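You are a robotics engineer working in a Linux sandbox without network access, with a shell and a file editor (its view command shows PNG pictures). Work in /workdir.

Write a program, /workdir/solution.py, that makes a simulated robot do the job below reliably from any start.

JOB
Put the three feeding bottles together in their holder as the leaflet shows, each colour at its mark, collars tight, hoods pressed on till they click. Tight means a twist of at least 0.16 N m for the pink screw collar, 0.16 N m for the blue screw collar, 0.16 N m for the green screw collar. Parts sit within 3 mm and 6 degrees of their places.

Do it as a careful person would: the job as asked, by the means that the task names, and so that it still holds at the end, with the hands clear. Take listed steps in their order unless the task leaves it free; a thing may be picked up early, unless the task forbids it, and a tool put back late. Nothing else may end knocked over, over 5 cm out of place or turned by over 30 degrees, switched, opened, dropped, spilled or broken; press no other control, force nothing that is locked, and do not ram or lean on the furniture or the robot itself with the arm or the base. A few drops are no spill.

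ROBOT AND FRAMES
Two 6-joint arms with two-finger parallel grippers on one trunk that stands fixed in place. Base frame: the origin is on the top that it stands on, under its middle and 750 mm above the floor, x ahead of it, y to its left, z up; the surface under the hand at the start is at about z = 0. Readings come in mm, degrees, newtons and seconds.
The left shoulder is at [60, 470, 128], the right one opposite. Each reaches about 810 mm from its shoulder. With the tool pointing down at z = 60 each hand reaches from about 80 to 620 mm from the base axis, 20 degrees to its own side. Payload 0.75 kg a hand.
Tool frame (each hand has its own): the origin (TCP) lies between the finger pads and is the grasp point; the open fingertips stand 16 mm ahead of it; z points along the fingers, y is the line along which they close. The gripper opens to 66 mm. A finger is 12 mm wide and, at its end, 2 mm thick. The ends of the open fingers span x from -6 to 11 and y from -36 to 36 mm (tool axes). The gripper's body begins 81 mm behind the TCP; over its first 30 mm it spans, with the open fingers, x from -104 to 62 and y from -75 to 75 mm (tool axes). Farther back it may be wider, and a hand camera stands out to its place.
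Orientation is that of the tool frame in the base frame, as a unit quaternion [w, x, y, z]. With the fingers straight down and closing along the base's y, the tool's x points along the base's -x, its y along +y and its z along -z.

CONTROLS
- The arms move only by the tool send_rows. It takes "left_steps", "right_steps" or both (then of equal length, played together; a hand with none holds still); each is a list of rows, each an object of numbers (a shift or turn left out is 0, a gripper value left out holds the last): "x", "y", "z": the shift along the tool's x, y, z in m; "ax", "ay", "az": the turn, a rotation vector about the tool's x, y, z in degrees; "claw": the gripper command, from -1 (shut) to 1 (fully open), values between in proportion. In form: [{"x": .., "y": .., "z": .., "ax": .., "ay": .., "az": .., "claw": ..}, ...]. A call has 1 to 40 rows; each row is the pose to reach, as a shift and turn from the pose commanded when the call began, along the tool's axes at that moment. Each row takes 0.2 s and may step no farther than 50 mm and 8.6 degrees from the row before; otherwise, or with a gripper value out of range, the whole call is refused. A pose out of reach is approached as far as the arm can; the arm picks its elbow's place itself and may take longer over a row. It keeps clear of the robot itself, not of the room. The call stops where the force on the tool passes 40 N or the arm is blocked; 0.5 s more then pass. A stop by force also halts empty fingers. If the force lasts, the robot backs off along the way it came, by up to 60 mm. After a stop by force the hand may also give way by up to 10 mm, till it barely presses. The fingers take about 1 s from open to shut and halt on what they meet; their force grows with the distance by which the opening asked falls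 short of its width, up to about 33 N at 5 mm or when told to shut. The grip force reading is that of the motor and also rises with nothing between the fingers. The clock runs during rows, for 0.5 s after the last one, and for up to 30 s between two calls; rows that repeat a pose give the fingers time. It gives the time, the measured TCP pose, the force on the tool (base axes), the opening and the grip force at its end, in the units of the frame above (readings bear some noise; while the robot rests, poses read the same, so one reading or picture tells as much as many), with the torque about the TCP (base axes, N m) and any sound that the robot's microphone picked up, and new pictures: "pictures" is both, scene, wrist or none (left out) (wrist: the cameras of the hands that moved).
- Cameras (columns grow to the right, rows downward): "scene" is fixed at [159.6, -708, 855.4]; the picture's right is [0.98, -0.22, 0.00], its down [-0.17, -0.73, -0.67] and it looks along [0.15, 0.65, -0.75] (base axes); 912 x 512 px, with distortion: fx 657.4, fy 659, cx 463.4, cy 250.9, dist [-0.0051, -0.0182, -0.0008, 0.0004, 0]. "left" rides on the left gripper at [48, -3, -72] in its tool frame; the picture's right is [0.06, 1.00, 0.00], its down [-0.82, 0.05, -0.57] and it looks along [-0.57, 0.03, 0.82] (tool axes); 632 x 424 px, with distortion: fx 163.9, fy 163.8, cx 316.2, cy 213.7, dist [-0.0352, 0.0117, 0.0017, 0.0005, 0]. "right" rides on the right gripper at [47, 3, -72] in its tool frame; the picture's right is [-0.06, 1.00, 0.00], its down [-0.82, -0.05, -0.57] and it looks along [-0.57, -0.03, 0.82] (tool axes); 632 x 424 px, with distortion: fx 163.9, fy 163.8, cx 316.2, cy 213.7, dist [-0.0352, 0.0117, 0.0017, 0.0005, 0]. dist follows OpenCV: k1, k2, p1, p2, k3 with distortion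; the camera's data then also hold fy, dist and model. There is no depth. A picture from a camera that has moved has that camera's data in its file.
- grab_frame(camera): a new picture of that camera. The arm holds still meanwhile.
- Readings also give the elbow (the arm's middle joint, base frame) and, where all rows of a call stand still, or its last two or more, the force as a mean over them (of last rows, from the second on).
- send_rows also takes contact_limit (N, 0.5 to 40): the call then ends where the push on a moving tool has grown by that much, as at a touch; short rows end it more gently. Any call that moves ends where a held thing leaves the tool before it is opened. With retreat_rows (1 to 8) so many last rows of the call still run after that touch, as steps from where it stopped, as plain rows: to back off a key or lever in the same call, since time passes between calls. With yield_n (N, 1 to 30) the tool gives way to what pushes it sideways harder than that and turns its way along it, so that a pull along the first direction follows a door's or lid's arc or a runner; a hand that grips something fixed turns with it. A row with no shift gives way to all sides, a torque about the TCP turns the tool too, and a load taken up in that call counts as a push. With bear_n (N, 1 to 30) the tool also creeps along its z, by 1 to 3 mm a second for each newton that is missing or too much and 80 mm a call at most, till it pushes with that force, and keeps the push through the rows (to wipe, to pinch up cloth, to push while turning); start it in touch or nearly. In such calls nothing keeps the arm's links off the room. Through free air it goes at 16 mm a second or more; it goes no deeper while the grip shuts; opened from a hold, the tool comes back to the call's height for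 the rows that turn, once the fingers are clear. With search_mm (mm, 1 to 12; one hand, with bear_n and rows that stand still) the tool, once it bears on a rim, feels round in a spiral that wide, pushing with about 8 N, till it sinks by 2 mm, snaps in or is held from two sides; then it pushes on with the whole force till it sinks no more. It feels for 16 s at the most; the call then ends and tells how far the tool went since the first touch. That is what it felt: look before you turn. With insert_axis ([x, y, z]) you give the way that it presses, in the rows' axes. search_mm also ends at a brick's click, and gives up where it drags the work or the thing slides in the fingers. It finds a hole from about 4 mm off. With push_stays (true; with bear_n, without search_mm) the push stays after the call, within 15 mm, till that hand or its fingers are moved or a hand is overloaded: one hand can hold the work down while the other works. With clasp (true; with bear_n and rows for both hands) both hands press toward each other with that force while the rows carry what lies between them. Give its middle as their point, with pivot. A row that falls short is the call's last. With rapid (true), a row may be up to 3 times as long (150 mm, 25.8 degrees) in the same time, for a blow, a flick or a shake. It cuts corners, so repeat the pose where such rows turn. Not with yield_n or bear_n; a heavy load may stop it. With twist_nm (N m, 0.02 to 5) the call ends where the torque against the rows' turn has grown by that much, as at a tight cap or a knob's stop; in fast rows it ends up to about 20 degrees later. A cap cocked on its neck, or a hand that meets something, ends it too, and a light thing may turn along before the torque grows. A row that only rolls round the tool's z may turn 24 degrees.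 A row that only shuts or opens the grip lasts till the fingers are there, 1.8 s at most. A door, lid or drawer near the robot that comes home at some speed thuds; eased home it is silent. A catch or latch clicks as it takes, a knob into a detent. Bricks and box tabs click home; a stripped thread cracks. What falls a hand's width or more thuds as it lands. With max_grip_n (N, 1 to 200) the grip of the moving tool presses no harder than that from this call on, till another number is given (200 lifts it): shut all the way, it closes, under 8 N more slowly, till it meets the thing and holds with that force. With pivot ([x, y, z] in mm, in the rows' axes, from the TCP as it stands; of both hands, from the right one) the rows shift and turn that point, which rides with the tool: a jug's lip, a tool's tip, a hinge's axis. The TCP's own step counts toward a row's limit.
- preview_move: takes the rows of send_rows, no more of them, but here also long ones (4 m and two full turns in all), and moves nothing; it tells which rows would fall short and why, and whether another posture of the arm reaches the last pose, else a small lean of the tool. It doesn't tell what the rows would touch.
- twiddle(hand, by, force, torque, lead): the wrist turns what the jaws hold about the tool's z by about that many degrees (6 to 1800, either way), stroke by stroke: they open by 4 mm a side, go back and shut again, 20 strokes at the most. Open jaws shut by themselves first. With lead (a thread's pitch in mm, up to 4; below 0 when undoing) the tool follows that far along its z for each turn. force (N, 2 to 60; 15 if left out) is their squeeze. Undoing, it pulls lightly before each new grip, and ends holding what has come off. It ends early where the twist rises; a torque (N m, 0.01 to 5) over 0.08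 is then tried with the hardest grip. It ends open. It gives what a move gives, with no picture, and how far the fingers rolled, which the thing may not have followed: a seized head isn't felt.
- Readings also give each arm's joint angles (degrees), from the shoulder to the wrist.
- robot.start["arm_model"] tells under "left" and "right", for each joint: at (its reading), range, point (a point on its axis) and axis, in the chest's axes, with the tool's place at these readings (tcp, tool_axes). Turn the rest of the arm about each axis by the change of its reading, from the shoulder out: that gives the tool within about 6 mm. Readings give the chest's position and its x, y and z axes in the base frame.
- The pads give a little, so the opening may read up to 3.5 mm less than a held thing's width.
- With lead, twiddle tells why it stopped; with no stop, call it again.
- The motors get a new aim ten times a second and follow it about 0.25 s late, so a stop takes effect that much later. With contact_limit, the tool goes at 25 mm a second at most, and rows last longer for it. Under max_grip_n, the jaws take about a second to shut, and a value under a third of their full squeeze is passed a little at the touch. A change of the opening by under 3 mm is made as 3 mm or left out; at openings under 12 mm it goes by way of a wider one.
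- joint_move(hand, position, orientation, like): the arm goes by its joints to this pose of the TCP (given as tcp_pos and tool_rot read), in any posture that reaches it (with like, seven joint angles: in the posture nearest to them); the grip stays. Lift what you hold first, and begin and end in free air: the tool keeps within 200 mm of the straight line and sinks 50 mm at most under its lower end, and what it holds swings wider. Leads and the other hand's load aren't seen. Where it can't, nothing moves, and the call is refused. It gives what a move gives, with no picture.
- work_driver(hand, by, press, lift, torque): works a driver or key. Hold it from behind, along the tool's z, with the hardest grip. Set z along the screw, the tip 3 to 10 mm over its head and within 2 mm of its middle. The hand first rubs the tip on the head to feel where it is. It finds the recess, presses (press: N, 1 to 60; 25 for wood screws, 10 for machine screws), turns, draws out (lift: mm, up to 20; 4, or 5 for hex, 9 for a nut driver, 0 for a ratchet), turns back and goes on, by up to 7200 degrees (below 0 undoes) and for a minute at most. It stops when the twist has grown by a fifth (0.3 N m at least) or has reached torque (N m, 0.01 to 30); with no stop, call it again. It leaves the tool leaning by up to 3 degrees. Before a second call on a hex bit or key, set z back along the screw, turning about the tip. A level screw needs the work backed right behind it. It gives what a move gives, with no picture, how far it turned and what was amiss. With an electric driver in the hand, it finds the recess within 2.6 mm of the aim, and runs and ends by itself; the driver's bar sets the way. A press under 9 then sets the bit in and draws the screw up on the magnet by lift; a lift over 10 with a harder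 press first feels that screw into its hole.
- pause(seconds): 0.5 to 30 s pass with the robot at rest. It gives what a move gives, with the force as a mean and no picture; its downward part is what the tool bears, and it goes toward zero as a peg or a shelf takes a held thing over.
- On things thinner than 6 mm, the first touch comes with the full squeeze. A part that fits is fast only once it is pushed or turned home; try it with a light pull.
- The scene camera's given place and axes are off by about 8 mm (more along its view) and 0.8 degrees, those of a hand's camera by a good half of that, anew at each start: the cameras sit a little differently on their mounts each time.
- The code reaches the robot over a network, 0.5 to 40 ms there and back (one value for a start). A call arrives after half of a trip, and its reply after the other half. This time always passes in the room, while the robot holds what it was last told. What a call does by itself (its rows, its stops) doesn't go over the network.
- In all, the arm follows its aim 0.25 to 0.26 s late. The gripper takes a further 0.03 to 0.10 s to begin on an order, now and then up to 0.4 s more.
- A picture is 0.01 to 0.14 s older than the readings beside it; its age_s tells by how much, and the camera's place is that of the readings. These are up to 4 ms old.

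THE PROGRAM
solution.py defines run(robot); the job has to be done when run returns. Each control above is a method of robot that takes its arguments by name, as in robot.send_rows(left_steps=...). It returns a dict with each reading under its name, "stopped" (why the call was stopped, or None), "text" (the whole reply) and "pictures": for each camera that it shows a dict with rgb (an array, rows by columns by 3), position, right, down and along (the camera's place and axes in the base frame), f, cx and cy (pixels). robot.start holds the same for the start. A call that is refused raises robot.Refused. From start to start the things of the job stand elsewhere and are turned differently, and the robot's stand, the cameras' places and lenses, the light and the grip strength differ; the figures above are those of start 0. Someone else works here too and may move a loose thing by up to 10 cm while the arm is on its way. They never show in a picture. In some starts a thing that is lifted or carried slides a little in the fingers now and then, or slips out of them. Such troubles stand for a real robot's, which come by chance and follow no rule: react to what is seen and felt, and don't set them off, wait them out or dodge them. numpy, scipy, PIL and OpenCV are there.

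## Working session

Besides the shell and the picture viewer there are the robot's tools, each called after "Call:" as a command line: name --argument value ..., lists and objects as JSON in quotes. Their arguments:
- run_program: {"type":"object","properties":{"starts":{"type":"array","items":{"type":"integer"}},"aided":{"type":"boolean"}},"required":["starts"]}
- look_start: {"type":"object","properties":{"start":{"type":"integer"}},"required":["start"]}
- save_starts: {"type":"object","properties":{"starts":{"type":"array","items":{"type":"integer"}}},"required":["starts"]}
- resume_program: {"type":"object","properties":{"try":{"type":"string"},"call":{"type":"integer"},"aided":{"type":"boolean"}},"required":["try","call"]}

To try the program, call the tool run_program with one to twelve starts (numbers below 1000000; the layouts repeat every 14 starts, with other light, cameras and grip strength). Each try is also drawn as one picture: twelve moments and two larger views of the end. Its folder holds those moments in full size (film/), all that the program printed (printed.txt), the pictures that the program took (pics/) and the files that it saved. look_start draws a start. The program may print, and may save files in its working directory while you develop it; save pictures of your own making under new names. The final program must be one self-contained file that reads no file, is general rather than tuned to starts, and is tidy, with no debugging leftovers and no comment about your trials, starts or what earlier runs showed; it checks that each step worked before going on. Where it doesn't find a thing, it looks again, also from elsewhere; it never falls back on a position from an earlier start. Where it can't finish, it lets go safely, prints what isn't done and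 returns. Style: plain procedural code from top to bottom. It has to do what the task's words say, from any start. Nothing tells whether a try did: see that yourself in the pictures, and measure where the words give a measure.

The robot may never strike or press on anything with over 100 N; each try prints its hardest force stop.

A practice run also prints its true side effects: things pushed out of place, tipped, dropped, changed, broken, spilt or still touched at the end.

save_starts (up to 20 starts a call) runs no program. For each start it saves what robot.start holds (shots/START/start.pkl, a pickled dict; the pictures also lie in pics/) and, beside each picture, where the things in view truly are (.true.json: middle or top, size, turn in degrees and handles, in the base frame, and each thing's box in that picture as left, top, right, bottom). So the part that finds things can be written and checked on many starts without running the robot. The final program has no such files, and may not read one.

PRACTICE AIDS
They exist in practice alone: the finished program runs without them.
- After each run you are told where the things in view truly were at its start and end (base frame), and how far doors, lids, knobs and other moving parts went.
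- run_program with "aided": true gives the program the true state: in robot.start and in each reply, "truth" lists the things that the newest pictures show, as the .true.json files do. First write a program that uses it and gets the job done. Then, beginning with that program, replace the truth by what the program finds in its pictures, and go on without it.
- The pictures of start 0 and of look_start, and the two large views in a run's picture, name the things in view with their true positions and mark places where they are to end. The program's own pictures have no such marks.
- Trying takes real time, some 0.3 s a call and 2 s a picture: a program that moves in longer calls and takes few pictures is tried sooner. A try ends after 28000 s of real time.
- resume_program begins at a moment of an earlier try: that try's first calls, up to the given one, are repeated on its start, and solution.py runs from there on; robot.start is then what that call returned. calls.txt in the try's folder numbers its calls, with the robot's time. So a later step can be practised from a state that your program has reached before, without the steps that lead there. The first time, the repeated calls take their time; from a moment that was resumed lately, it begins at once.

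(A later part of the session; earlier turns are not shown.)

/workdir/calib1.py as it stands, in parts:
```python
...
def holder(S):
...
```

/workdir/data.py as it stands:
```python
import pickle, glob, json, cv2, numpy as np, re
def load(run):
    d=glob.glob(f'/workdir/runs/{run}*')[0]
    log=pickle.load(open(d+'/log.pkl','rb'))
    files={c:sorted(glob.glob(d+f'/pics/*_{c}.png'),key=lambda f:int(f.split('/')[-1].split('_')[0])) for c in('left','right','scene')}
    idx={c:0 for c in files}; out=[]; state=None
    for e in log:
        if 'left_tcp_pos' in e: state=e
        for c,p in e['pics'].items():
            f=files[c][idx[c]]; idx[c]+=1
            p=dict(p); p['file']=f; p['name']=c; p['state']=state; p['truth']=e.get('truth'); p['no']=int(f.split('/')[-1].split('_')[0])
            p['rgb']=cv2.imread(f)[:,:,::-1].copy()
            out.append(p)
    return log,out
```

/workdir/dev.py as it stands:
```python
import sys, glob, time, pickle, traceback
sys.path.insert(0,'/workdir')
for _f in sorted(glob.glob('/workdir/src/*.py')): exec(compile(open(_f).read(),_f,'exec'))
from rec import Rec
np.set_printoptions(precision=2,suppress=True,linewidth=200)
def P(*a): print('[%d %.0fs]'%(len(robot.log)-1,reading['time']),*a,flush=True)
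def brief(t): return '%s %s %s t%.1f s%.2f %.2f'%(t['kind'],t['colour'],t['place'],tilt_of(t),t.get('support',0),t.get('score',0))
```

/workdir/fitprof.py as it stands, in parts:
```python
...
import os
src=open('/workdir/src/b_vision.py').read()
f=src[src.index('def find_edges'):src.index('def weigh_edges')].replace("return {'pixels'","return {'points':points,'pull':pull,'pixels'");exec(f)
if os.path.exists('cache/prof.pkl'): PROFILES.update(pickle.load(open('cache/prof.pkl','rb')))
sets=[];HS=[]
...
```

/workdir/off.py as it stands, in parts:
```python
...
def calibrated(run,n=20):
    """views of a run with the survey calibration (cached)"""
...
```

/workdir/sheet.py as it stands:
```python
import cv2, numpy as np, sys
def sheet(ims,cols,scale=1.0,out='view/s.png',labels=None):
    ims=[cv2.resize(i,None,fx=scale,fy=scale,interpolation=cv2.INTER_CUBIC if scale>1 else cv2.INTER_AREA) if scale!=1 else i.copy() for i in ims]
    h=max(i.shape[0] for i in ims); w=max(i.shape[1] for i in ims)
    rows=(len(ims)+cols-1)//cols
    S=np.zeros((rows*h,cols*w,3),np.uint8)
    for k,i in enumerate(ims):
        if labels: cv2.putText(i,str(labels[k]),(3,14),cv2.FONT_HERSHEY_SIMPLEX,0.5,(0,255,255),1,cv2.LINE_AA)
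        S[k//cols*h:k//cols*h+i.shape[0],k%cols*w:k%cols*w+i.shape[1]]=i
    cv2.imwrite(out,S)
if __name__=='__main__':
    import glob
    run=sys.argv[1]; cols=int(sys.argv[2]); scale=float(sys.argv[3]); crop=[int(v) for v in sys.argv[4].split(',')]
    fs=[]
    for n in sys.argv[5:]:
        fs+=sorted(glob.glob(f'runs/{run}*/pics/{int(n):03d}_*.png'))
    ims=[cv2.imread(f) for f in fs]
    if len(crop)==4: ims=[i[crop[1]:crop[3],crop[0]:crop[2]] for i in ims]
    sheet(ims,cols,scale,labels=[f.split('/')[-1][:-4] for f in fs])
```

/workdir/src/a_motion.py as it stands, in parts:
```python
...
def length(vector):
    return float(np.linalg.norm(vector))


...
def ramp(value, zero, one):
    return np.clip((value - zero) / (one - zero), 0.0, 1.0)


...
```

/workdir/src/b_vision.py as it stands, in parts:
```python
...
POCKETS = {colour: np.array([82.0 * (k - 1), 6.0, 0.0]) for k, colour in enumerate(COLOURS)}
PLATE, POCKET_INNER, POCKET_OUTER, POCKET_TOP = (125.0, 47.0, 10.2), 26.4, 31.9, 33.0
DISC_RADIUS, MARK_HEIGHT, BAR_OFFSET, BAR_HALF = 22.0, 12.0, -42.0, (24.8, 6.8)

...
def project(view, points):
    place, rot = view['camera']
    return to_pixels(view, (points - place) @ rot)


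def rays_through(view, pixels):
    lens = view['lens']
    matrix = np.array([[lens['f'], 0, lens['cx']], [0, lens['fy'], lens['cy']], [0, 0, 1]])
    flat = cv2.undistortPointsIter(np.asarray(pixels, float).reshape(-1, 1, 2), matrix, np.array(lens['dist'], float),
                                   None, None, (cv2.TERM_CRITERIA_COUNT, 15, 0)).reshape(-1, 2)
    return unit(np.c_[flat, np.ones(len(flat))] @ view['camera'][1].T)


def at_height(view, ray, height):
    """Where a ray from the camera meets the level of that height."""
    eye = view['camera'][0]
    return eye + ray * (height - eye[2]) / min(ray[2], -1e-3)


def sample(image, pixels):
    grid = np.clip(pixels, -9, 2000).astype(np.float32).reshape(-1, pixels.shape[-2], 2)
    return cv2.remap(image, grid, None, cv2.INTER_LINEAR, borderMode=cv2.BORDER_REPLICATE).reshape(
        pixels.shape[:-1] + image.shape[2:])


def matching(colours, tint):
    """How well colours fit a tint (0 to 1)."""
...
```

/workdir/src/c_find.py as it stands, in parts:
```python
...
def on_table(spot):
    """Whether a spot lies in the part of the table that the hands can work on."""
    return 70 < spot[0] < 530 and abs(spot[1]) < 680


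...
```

View /workdir/view/s.png

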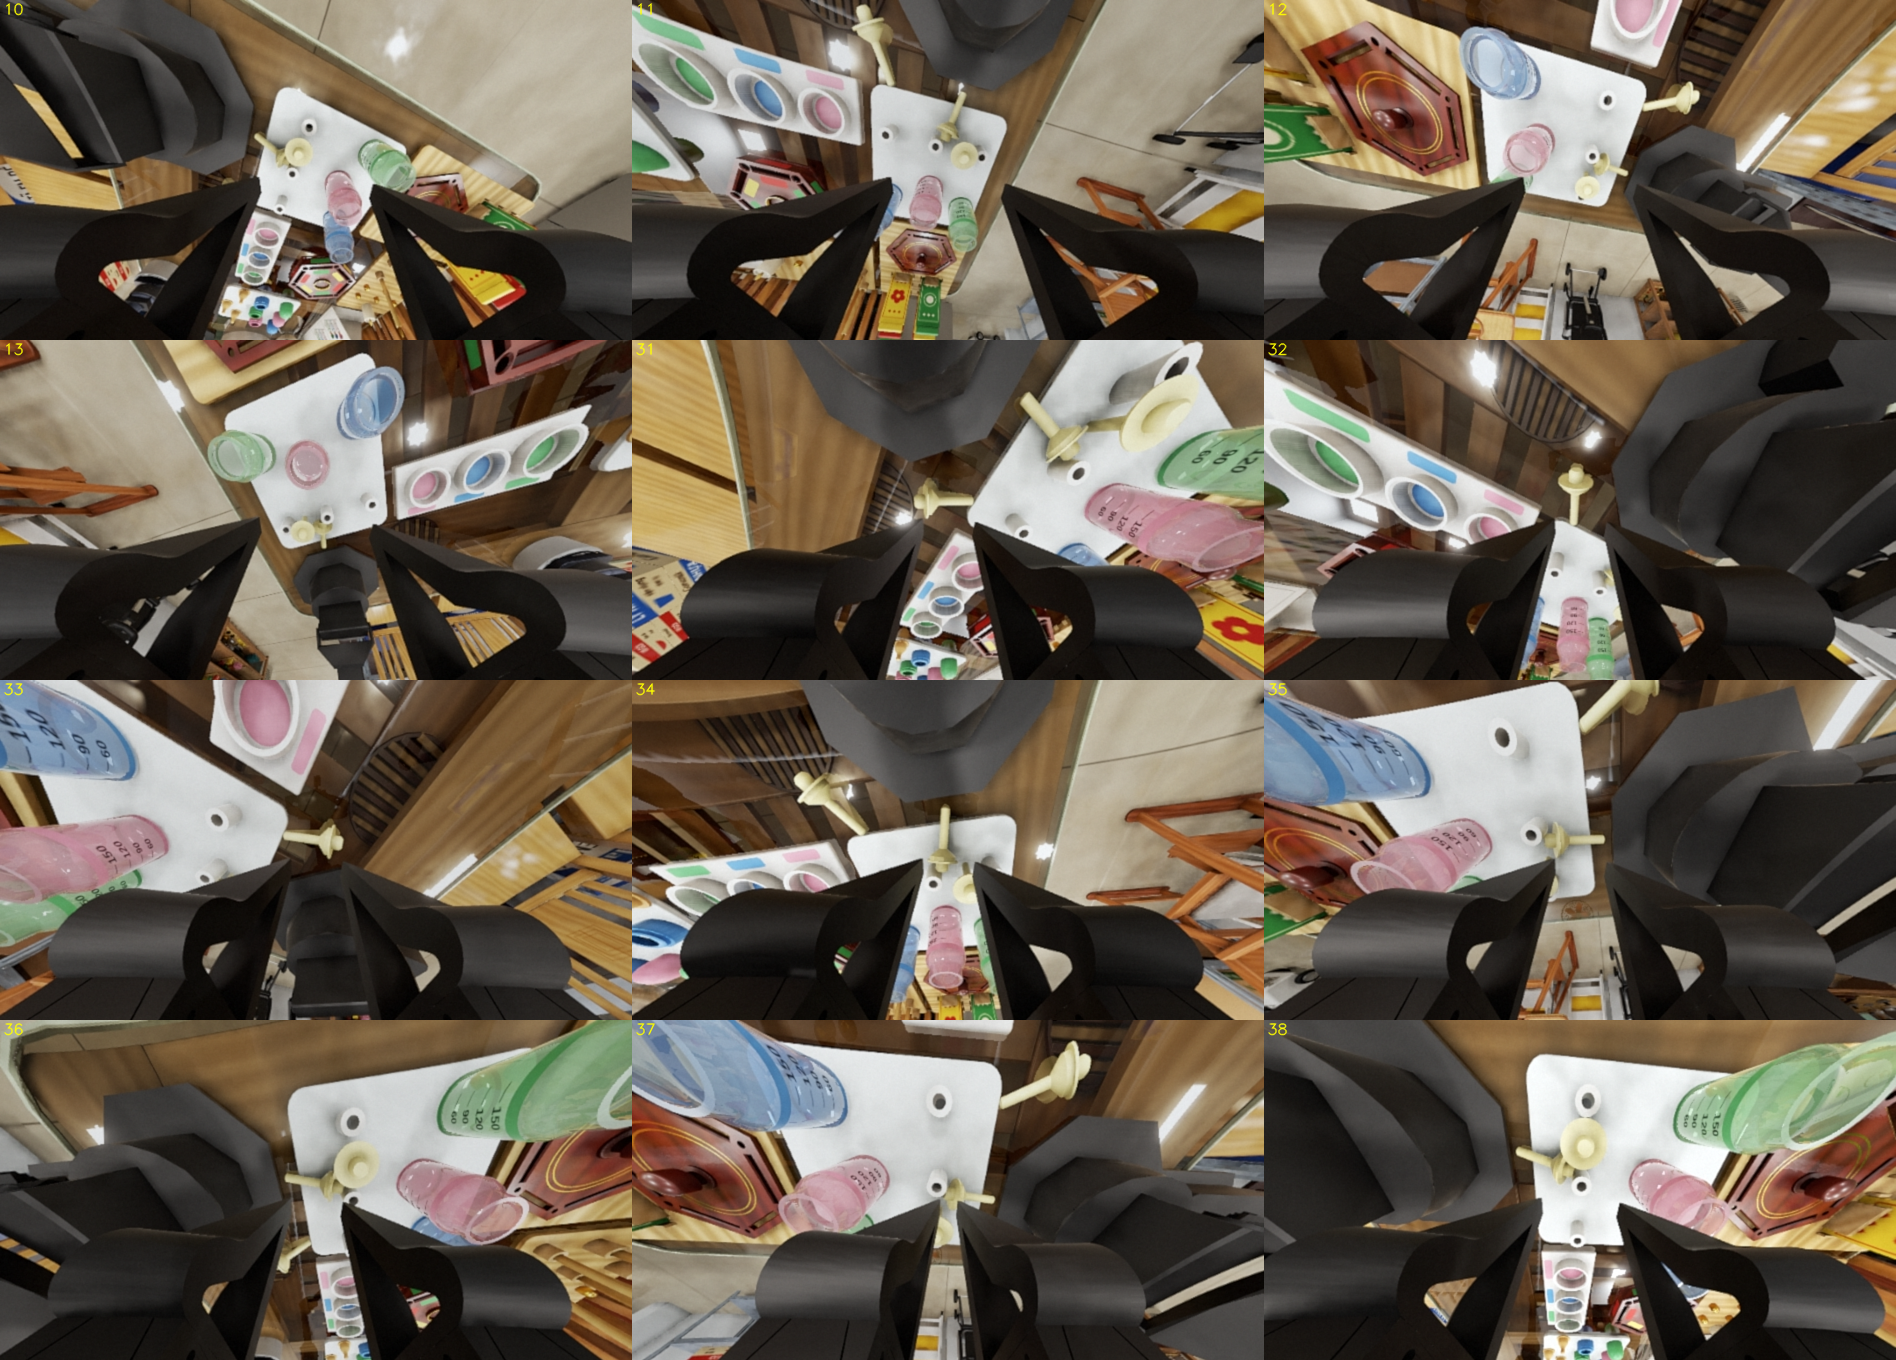

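```bash
cd /workdir; python3 - <<'E'
import pickle,re
print(pickle.load(open('cache/prof.pkl','rb')))
s=open('src/b_vision.py').read()
s=s.replace("PLATE, POCKET_INNER, POCKET_OUTER, POCKET_TOP = (125.0, 47.0, 10.2), 26.4, 31.9, 33.0","PLATE, POCKET_INNER, POCKET_OUTER, POCKET_TOP = (124.9, 47.0, 9.9), 26.3, 31.8, 32.3")
s=s.replace("22.0, 12.0, -42.0, (24.8, 6.8)","22.0, 11.0, -42.0, (24.8, 6.8)")
open('src/b_vision.py','w').write(s)
E
cat > t5.py <<'E'
exec(open('/workdir/off.py').read())
def holes(view):
    value=view['image'].max(2)
    dark=((value<0.5*cv2.dilate(value,np.ones((13,13),np.uint8)))&(view['mask']==0)).astype(np.uint8)
    count,_,boxes,middles=cv2.connectedComponentsWithStats(dark)
    around=np.linspace(0,2*np.pi,16,endpoint=False);ring=np.c_[np.cos(around),np.sin(around),0*around]
    out=[]
    for box,middle in zip(boxes[1:],middles[1:]):
        if 6<=box[4]<400:
            ray=rays_through(view,middle)[0];spot=at_height(view,ray,45)
            if on_table(spot) and length(spot-view['camera'][0])<330:
                span=np.ptp(project(view,spot+ring*5),axis=0)
                w=matching(sample(view['image'],project(view,spot+ring*8)),'white')
                if w.min()>0.5 and np.all(np.abs(box[2:4]/span-1)<0.45): out.append((ray,spot,box[2:4]/span))
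    return out
for run in('012_start2','012_start11','012_start4'):
    V,lm=calibrated(run);C=[]
    for v in V[2:]:
        for ray,spot,sz in holes(v):
            for c in C:
                if length(c[0][2]-spot)<15: c.append((v['camera'][0],ray,spot,sz));break
            else: C.append([(v['camera'][0],ray,spot,sz)])
    for c in C:
        A=sum(np.eye(3)-np.outer(r,r) for e,r,s,z in c);b=sum((np.eye(3)-np.outer(r,r))@e for e,r,s,z in c)
        print(run,len(c),np.linalg.solve(A,b) if len(c)>1 else c[0][2],np.mean([z for *_,z in c],0))
E
timeout 300 python3 t5.py
```

```text
{'bottle': [(0.0, 0.0), (20.54, 0.0), (25.65, 4.56), (25.65, 87.83), (24.04, 90.97), (19.94, 99.11), (19.94, 111.9), (16.34, 111.9), (16.34, 98.0), (0.0, 98.0)], 'tube': [(0.0, 0.0), (1.86, 0.0), (4.89, 1.7), (4.89, 45.54), (15.8, 55.11), (15.8, 60.22), (19.51, 60.22), (19.51, 61.91), (8.07, 61.91), (8.07, 68.89), (5.57, 73.93), (0.0, 73.93)], 'teat': [(0.0, 20.0), (11.0, 10.0), (12.0, 0.0), (19.38, 0.0), (19.38, 1.96), (14.47, 1.96), (14.47, 12.04), (12.12, 16.46), (5.32, 25.75), (5.32, 28.79), (5.74, 34.56), (5.03, 37.42), (0.0, 39.01)], 'collar': [(15.99, 16.46), (21.29, 16.46), (21.29, 0.0), (24.86, 0.0), (24.86, 17.8), (23.8, 18.8), (20.1, 18.8), (20.1, 25.19), (19.5, 25.11), (14.57, 25.11), (15.99, 16.46)], 'hood': [(0.0, 38.0), (20.0, 20.0), (21.0, 0.0), (23.63, 0.0), (23.63, 18.46), (22.48, 27.49), (18.79, 36.67), (11.12, 41.8), (0.0, 42.5)]}
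012_start2 8 [238.97 528.1   47.65] [0.83 0.81]
012_start2 10 [238.03 453.49  47.04] [0.87 0.89]
012_start2 11 [237.6  378.33  46.49] [0.81 0.86]
012_start2 2 [435.52 274.7   32.66] [1.34 1.31]
012_start2 1 [439.67 503.29  45.  ] [0.58 0.56]
012_start11 1 [257.33 118.71  45.  ] [0.67 0.65]
012_start11 13 [254.72 371.89  46.07] [0.82 0.82]
012_start11 10 [255.12 446.65  46.12] [0.87 0.89]
012_start11 6 [255.14 521.38  46.51] [0.91 0.92]
012_start4 8 [239.57 376.09  45.62] [0.76 0.75]
012_start4 7 [237.63 525.45  43.93] [0.83 0.86]
012_start4 7 [238.39 450.45  43.99] [0.8  0.81]
012_start4 1 [337.96 257.29  45.  ] [1.07 0.88]
```

```bash
cd /workdir; cat > t6.py <<'E'
exec(open('/workdir/off.py').read())
CELL=4.0
GRID=np.stack(np.meshgrid(np.arange(0,600,CELL),np.arange(-700,700,CELL),[MAT],indexing='ij'),-1)[:,:,0]
def map_mats(views,holder):
    white,seen=np.zeros(GRID.shape[:2]),np.zeros(GRID.shape[:2])
    for view in views:
        offsets=GRID-view['camera'][0];pixels=project(view,GRID)
        shown=(sample(view['mask'],pixels)==0)&(offsets@view['camera'][1][:,2]>50)&(np.linalg.norm(offsets,axis=2)<430)
        colours=sample(view['image'],pixels)
        white+=shown*matching(colours,'white')*ramp(colours.min(2),0.45,0.6);seen+=shown
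    local=np.abs((GRID-holder['place'])@holder['rot'])
    raw=white/(seen+1)
    mats=((raw>0.4)&((local[...,0]>PLATE[0]+8)|(local[...,1]>PLATE[1]+8))).astype(np.uint8)
    mats=cv2.morphologyEx(mats,cv2.MORPH_OPEN,np.ones((3,3)))
    mats=cv2.morphologyEx(mats,cv2.MORPH_CLOSE,cv2.getStructuringElement(cv2.MORPH_ELLIPSE,(17,17)))
    return raw,mats
ims=[]
for run in('012_start2','012_start11','012_start4'):
    V,lm=calibrated(run);t=time.time();raw,m=map_mats(V[2:20],lm[0]);print(time.time()-t)
    ims+=[cv2.merge([(raw*255).astype(np.uint8)]*3)[::-1,::-1],cv2.merge([m*255]*3)[::-1,::-1]]
sheet(ims,2,2.0)
E
timeout 300 python3 t6.py
```

```text
0.20625853538513184
0.2527275085449219
0.2078549861907959
```

View /workdir/view/s.png

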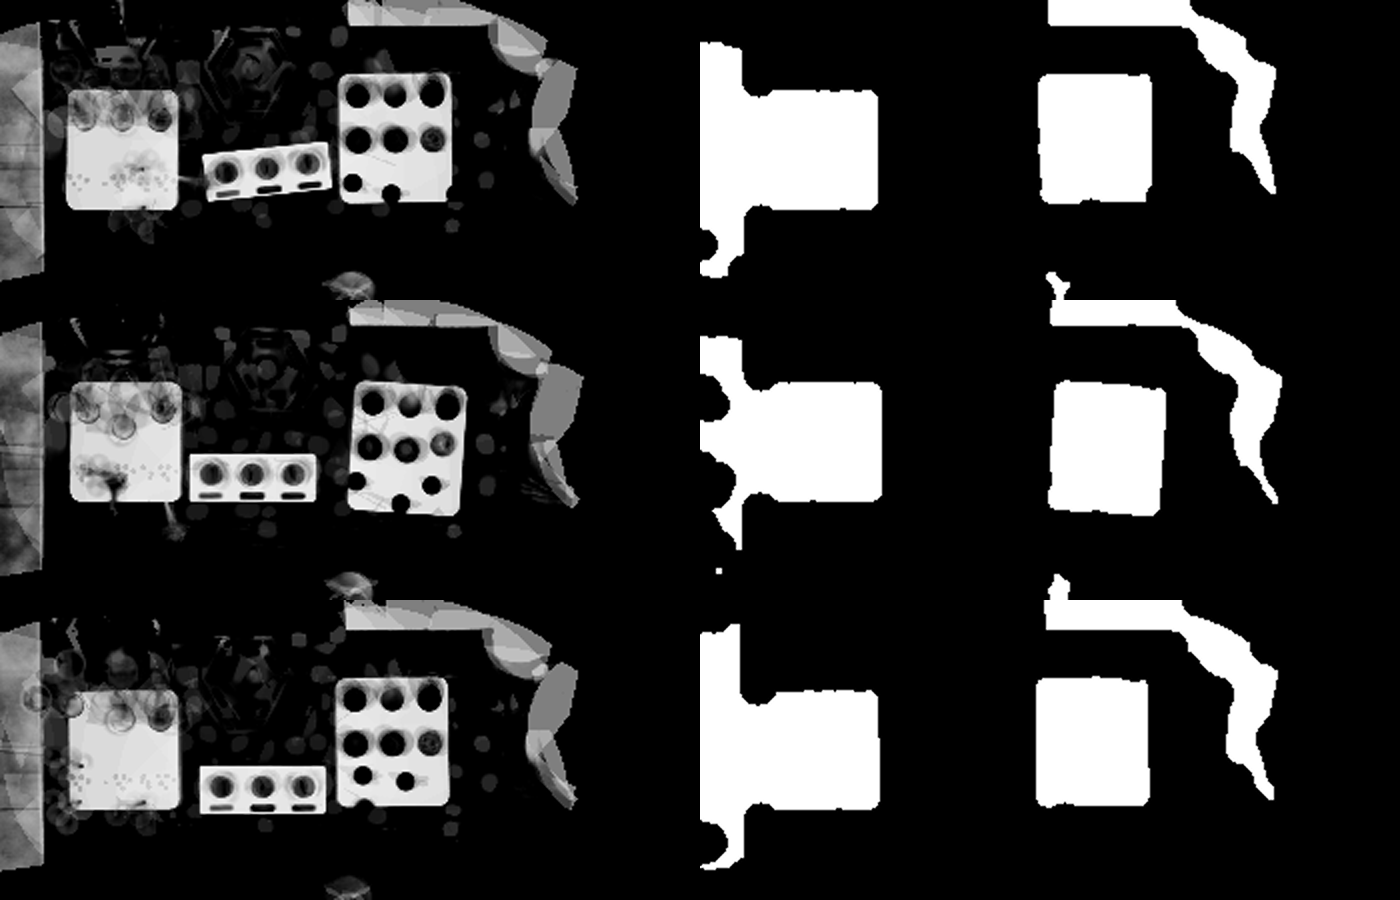

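```bash
cd /workdir; python3 - <<'E'
exec(open('/workdir/off.py').read())
V,lm=calibrated('012_start11')
ims=[]
for i in (10,11,32,35,36,13):
    v=V[i];im=v['rgb'][:340,:,::-1].copy();im=(255*(im/255.)**.6).astype(np.uint8)
    a=np.linspace(0,2*np.pi,90)
    for r,z,c in((100,0,(0,255,0)),(100,20,(0,255,255)),(70,60,(0,0,255)),(60,128,(255,0,0)),(60,175,(255,0,255))):
        P=np.c_[60+r*np.cos(a),470+r*np.sin(a),z+0*a];ok=(P-v['camera'][0])@v['camera'][1][:,2]>20
        for u in project(v,P[ok]): cv2.circle(im,tuple(np.clip(u,-99,999).astype(int).tolist()),1,c,-1)
    ims.append(im)
sheet(ims,3,1.0)
import pickle
log=pickle.load(open(glob.glob('runs/011*')[0]+'/log.pkl','rb'))
print([k for k in log[-1].keys()]);print(log[-1]['text'])
for r in ('007','008','009','010','011'):
    log=pickle.load(open(glob.glob('runs/%s*'%r)[0]+'/log.pkl','rb'))
    for e in log:
        if e.get('stopped'): print(r,e['n'],e['stopped'])
E
```

```text
['stopped', 'text', 'taken', 'truth', 'pics', 'kind', 'n', 'args']
taken
007 100 stopped in row 7 (left hand): the force on the tool changed by as much as was asked; the commanded pose now lies on the row's line, as far along as the tool got
007 142 stopped in row 12 (left hand): the force on the tool changed by as much as was asked; the commanded pose now lies on the row's line, as far along as the tool got
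```

View /workdir/view/s.png

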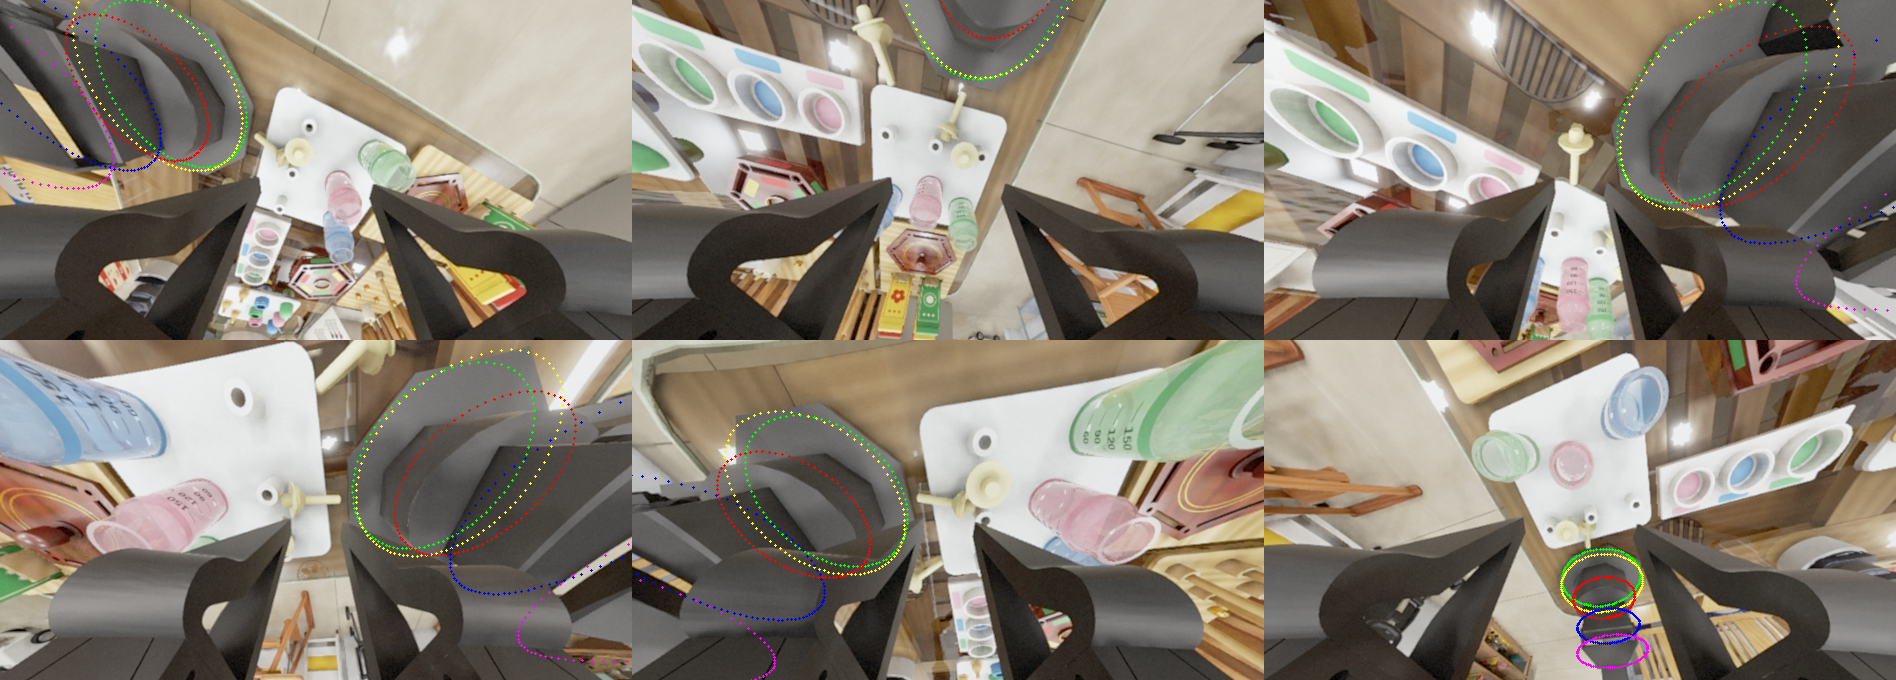

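```bash
cd /workdir; cat runs/011*/solution.py | head -60; cat runs/011*/printed.txt | head -60
```

```text
exec(open('/workdir/exp1.py').read())
def run(r):
    init(r)
    try: job()
    finally: robot.save()
def state():
    snap();a=tr('blue scr');b=tr('blue feed');c=tr('holder');P('      rel',wrap(a['yaw']-b['yaw']),a['centre'],a['yaw'],b['centre'],b['tilt'],c['centre'],c['yaw'])
def job():
    grip(L,62)
    send(L,[{'z':-.005}]);send(L,[{'az':-22*(i+1)} for i in range(12)]);st('back')
    for k in range(4):
        send(L,[{'az':3*(i+1)} for i in range(4)]);st('free')
    grip(L,0,200);state()
    for n in (6,12,18,24,30):
        for k in range(3):
            send(L,[{'az':2*(i+1)} for i in range(6)],bear_n=n,push_stays=True);st('turn%d'%n)
        state()
3 back [272.47 168.75 123.81] tilt [0.07 0.41] yaw 59.7 F [0.4, -0.3, 0.2] M [0.06, 0.06, 0.03] w 61.8 0.1 None []
4 free [272.57 168.65 123.9 ] tilt [0.17 0.37] yaw 48.1 F [0.2, 0.0, 0.2] M [0.02, 0.02, 0.01] w 61.8 0.1 None []
5 free [272.68 168.54 123.91] tilt [0.04 0.36] yaw 36.1 F [0.0, 0.6, 0.5] M [0.1, 0.09, 0.05] w 61.8 0.1 None []
6 free [272.78 168.35 123.81] tilt [0.19 0.22] yaw 24.2 F [-1.4, 1.1, -0.4] M [-0.13, -0.09, 0.01] w 61.8 0.0 None []
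7 free [272.47 168.74 123.91] tilt [0.05 0.37] yaw 12.5 F [-1.1, 2.5, -0.7] M [-0.12, -0.09, 0.03] w 61.8 0.1 None []
9       rel 106.0 [273.0, 170.0, 124.0] 54.0 [273.0, 169.0, 68.0] 2 [268.0, 167.0, 17.0] -91.0
10 turn6 [274.41 167.08 123.71] tilt [ 0.56 -0.1 ] yaw 0.9 F [-0.6, 0.7, 7.9] M [0.09, -0.1, 0.06] w 49.6 27.0 None []
11 turn6 [274.41 167.28 123.7 ] tilt [ 0.56 -0.06] yaw -11.1 F [0.4, -1.0, 9.1] M [0.32, 0.09, 0.05] w 49.6 27.5 None []
12 turn6 [275.12 167.19 123.51] tilt [ 0.67 -0.26] yaw -23.2 F [0.9, -0.1, 10.0] M [0.24, -0.11, 0.08] w 49.6 27.7 None []
13       rel 107.0 [276.0, 168.0, 124.0] 19.0 [275.0, 168.0, 67.0] 1 [268.0, 167.0, 17.0] -91.0
14 turn12 [275.75 166.7  123.42] tilt [ 0.91 -0.73] yaw -34.2 F [-0.8, 1.3, 13.0] M [0.02, -0.15, 0.18] w 49.6 26.7 None []
15 turn12 [275.25 166.29 123.42] tilt [ 0.82 -0.67] yaw -46.8 F [-1.8, -0.2, 14.4] M [0.05, -0.04, 0.16] w 49.6 27.0 None []
16 turn12 [275.16 165.9  123.33] tilt [ 0.82 -0.74] yaw -59.0 F [-0.7, 1.0, 12.2] M [0.13, 0.05, 0.1] w 49.6 27.4 None []
17       rel 100.0 [276.0, 165.0, 124.0] -17.0 [275.0, 166.0, 67.0] 1 [268.0, 167.0, 17.0] -91.0
18 turn18 [275.5  164.9  123.16] tilt [ 1.05 -1.47] yaw -69.6 F [-1.5, 1.7, 20.5] M [-0.04, 0.29, 0.3] w 49.6 27.5 None []
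19 turn18 [275.   164.71 123.06] tilt [ 1.06 -1.46] yaw -81.5 F [-2.9, 1.6, 20.4] M [-0.08, 0.29, 0.3] w 49.6 26.7 None []
20 turn18 [274.59 164.91 123.15] tilt [ 1.02 -1.38] yaw -93.9 F [-2.0, 2.5, 22.4] M [0.07, 0.41, 0.25] w 49.6 27.1 None []
21       rel 87.0 [274.0, 164.0, 124.0] -52.0 [274.0, 165.0, 67.0] 2 [268.0, 167.0, 17.0] -91.0
22 turn24 [277.76 163.95 121.96] tilt [ 1.67 -2.11] yaw -106.1 F [-2.6, 3.5, 24.9] M [0.0, 0.06, 0.27] w 49.8 27.2 None []
23 turn24 [276.85 164.75 119.16] tilt [ 1.51 -1.9 ] yaw -118.1 F [-4.2, 7.0, 23.1] M [-0.16, 0.23, 0.17] w 49.1 25.9 None []
24 turn24 [276.85 165.75 118.45] tilt [ 1.48 -1.75] yaw -129.4 F [-4.0, 5.7, 25.0] M [-0.01, 0.31, 0.31] w 49.1 25.9 None []
25       rel 81.0 [275.0, 165.0, 124.0] -87.0 [275.0, 166.0, 67.0] 1 [268.0, 167.0, 17.0] -91.0
26 turn30 [276.86 165.74 117.67] tilt [ 1.37 -1.93] yaw -141.6 F [-2.7, 5.2, 27.8] M [0.37, 0.39, 0.25] w 49.1 26.1 None []
27 turn30 [277.16 165.84 117.36] tilt [ 1.42 -1.79] yaw -153.0 F [-3.7, 4.7, 32.1] M [0.47, 0.53, 0.34] w 49.1 25.2 None []
28 turn30 [277.46 165.86 117.14] tilt [ 1.64 -1.81] yaw -165.7 F [-5.4, 6.4, 32.3] M [0.58, 0.29, 0.28] w 49.0 25.3 None []
29       rel 82.0 [275.0, 166.0, 123.0] -123.0 [275.0, 166.0, 67.0] 0 [268.0, 167.0, 17.0] -91.0
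```

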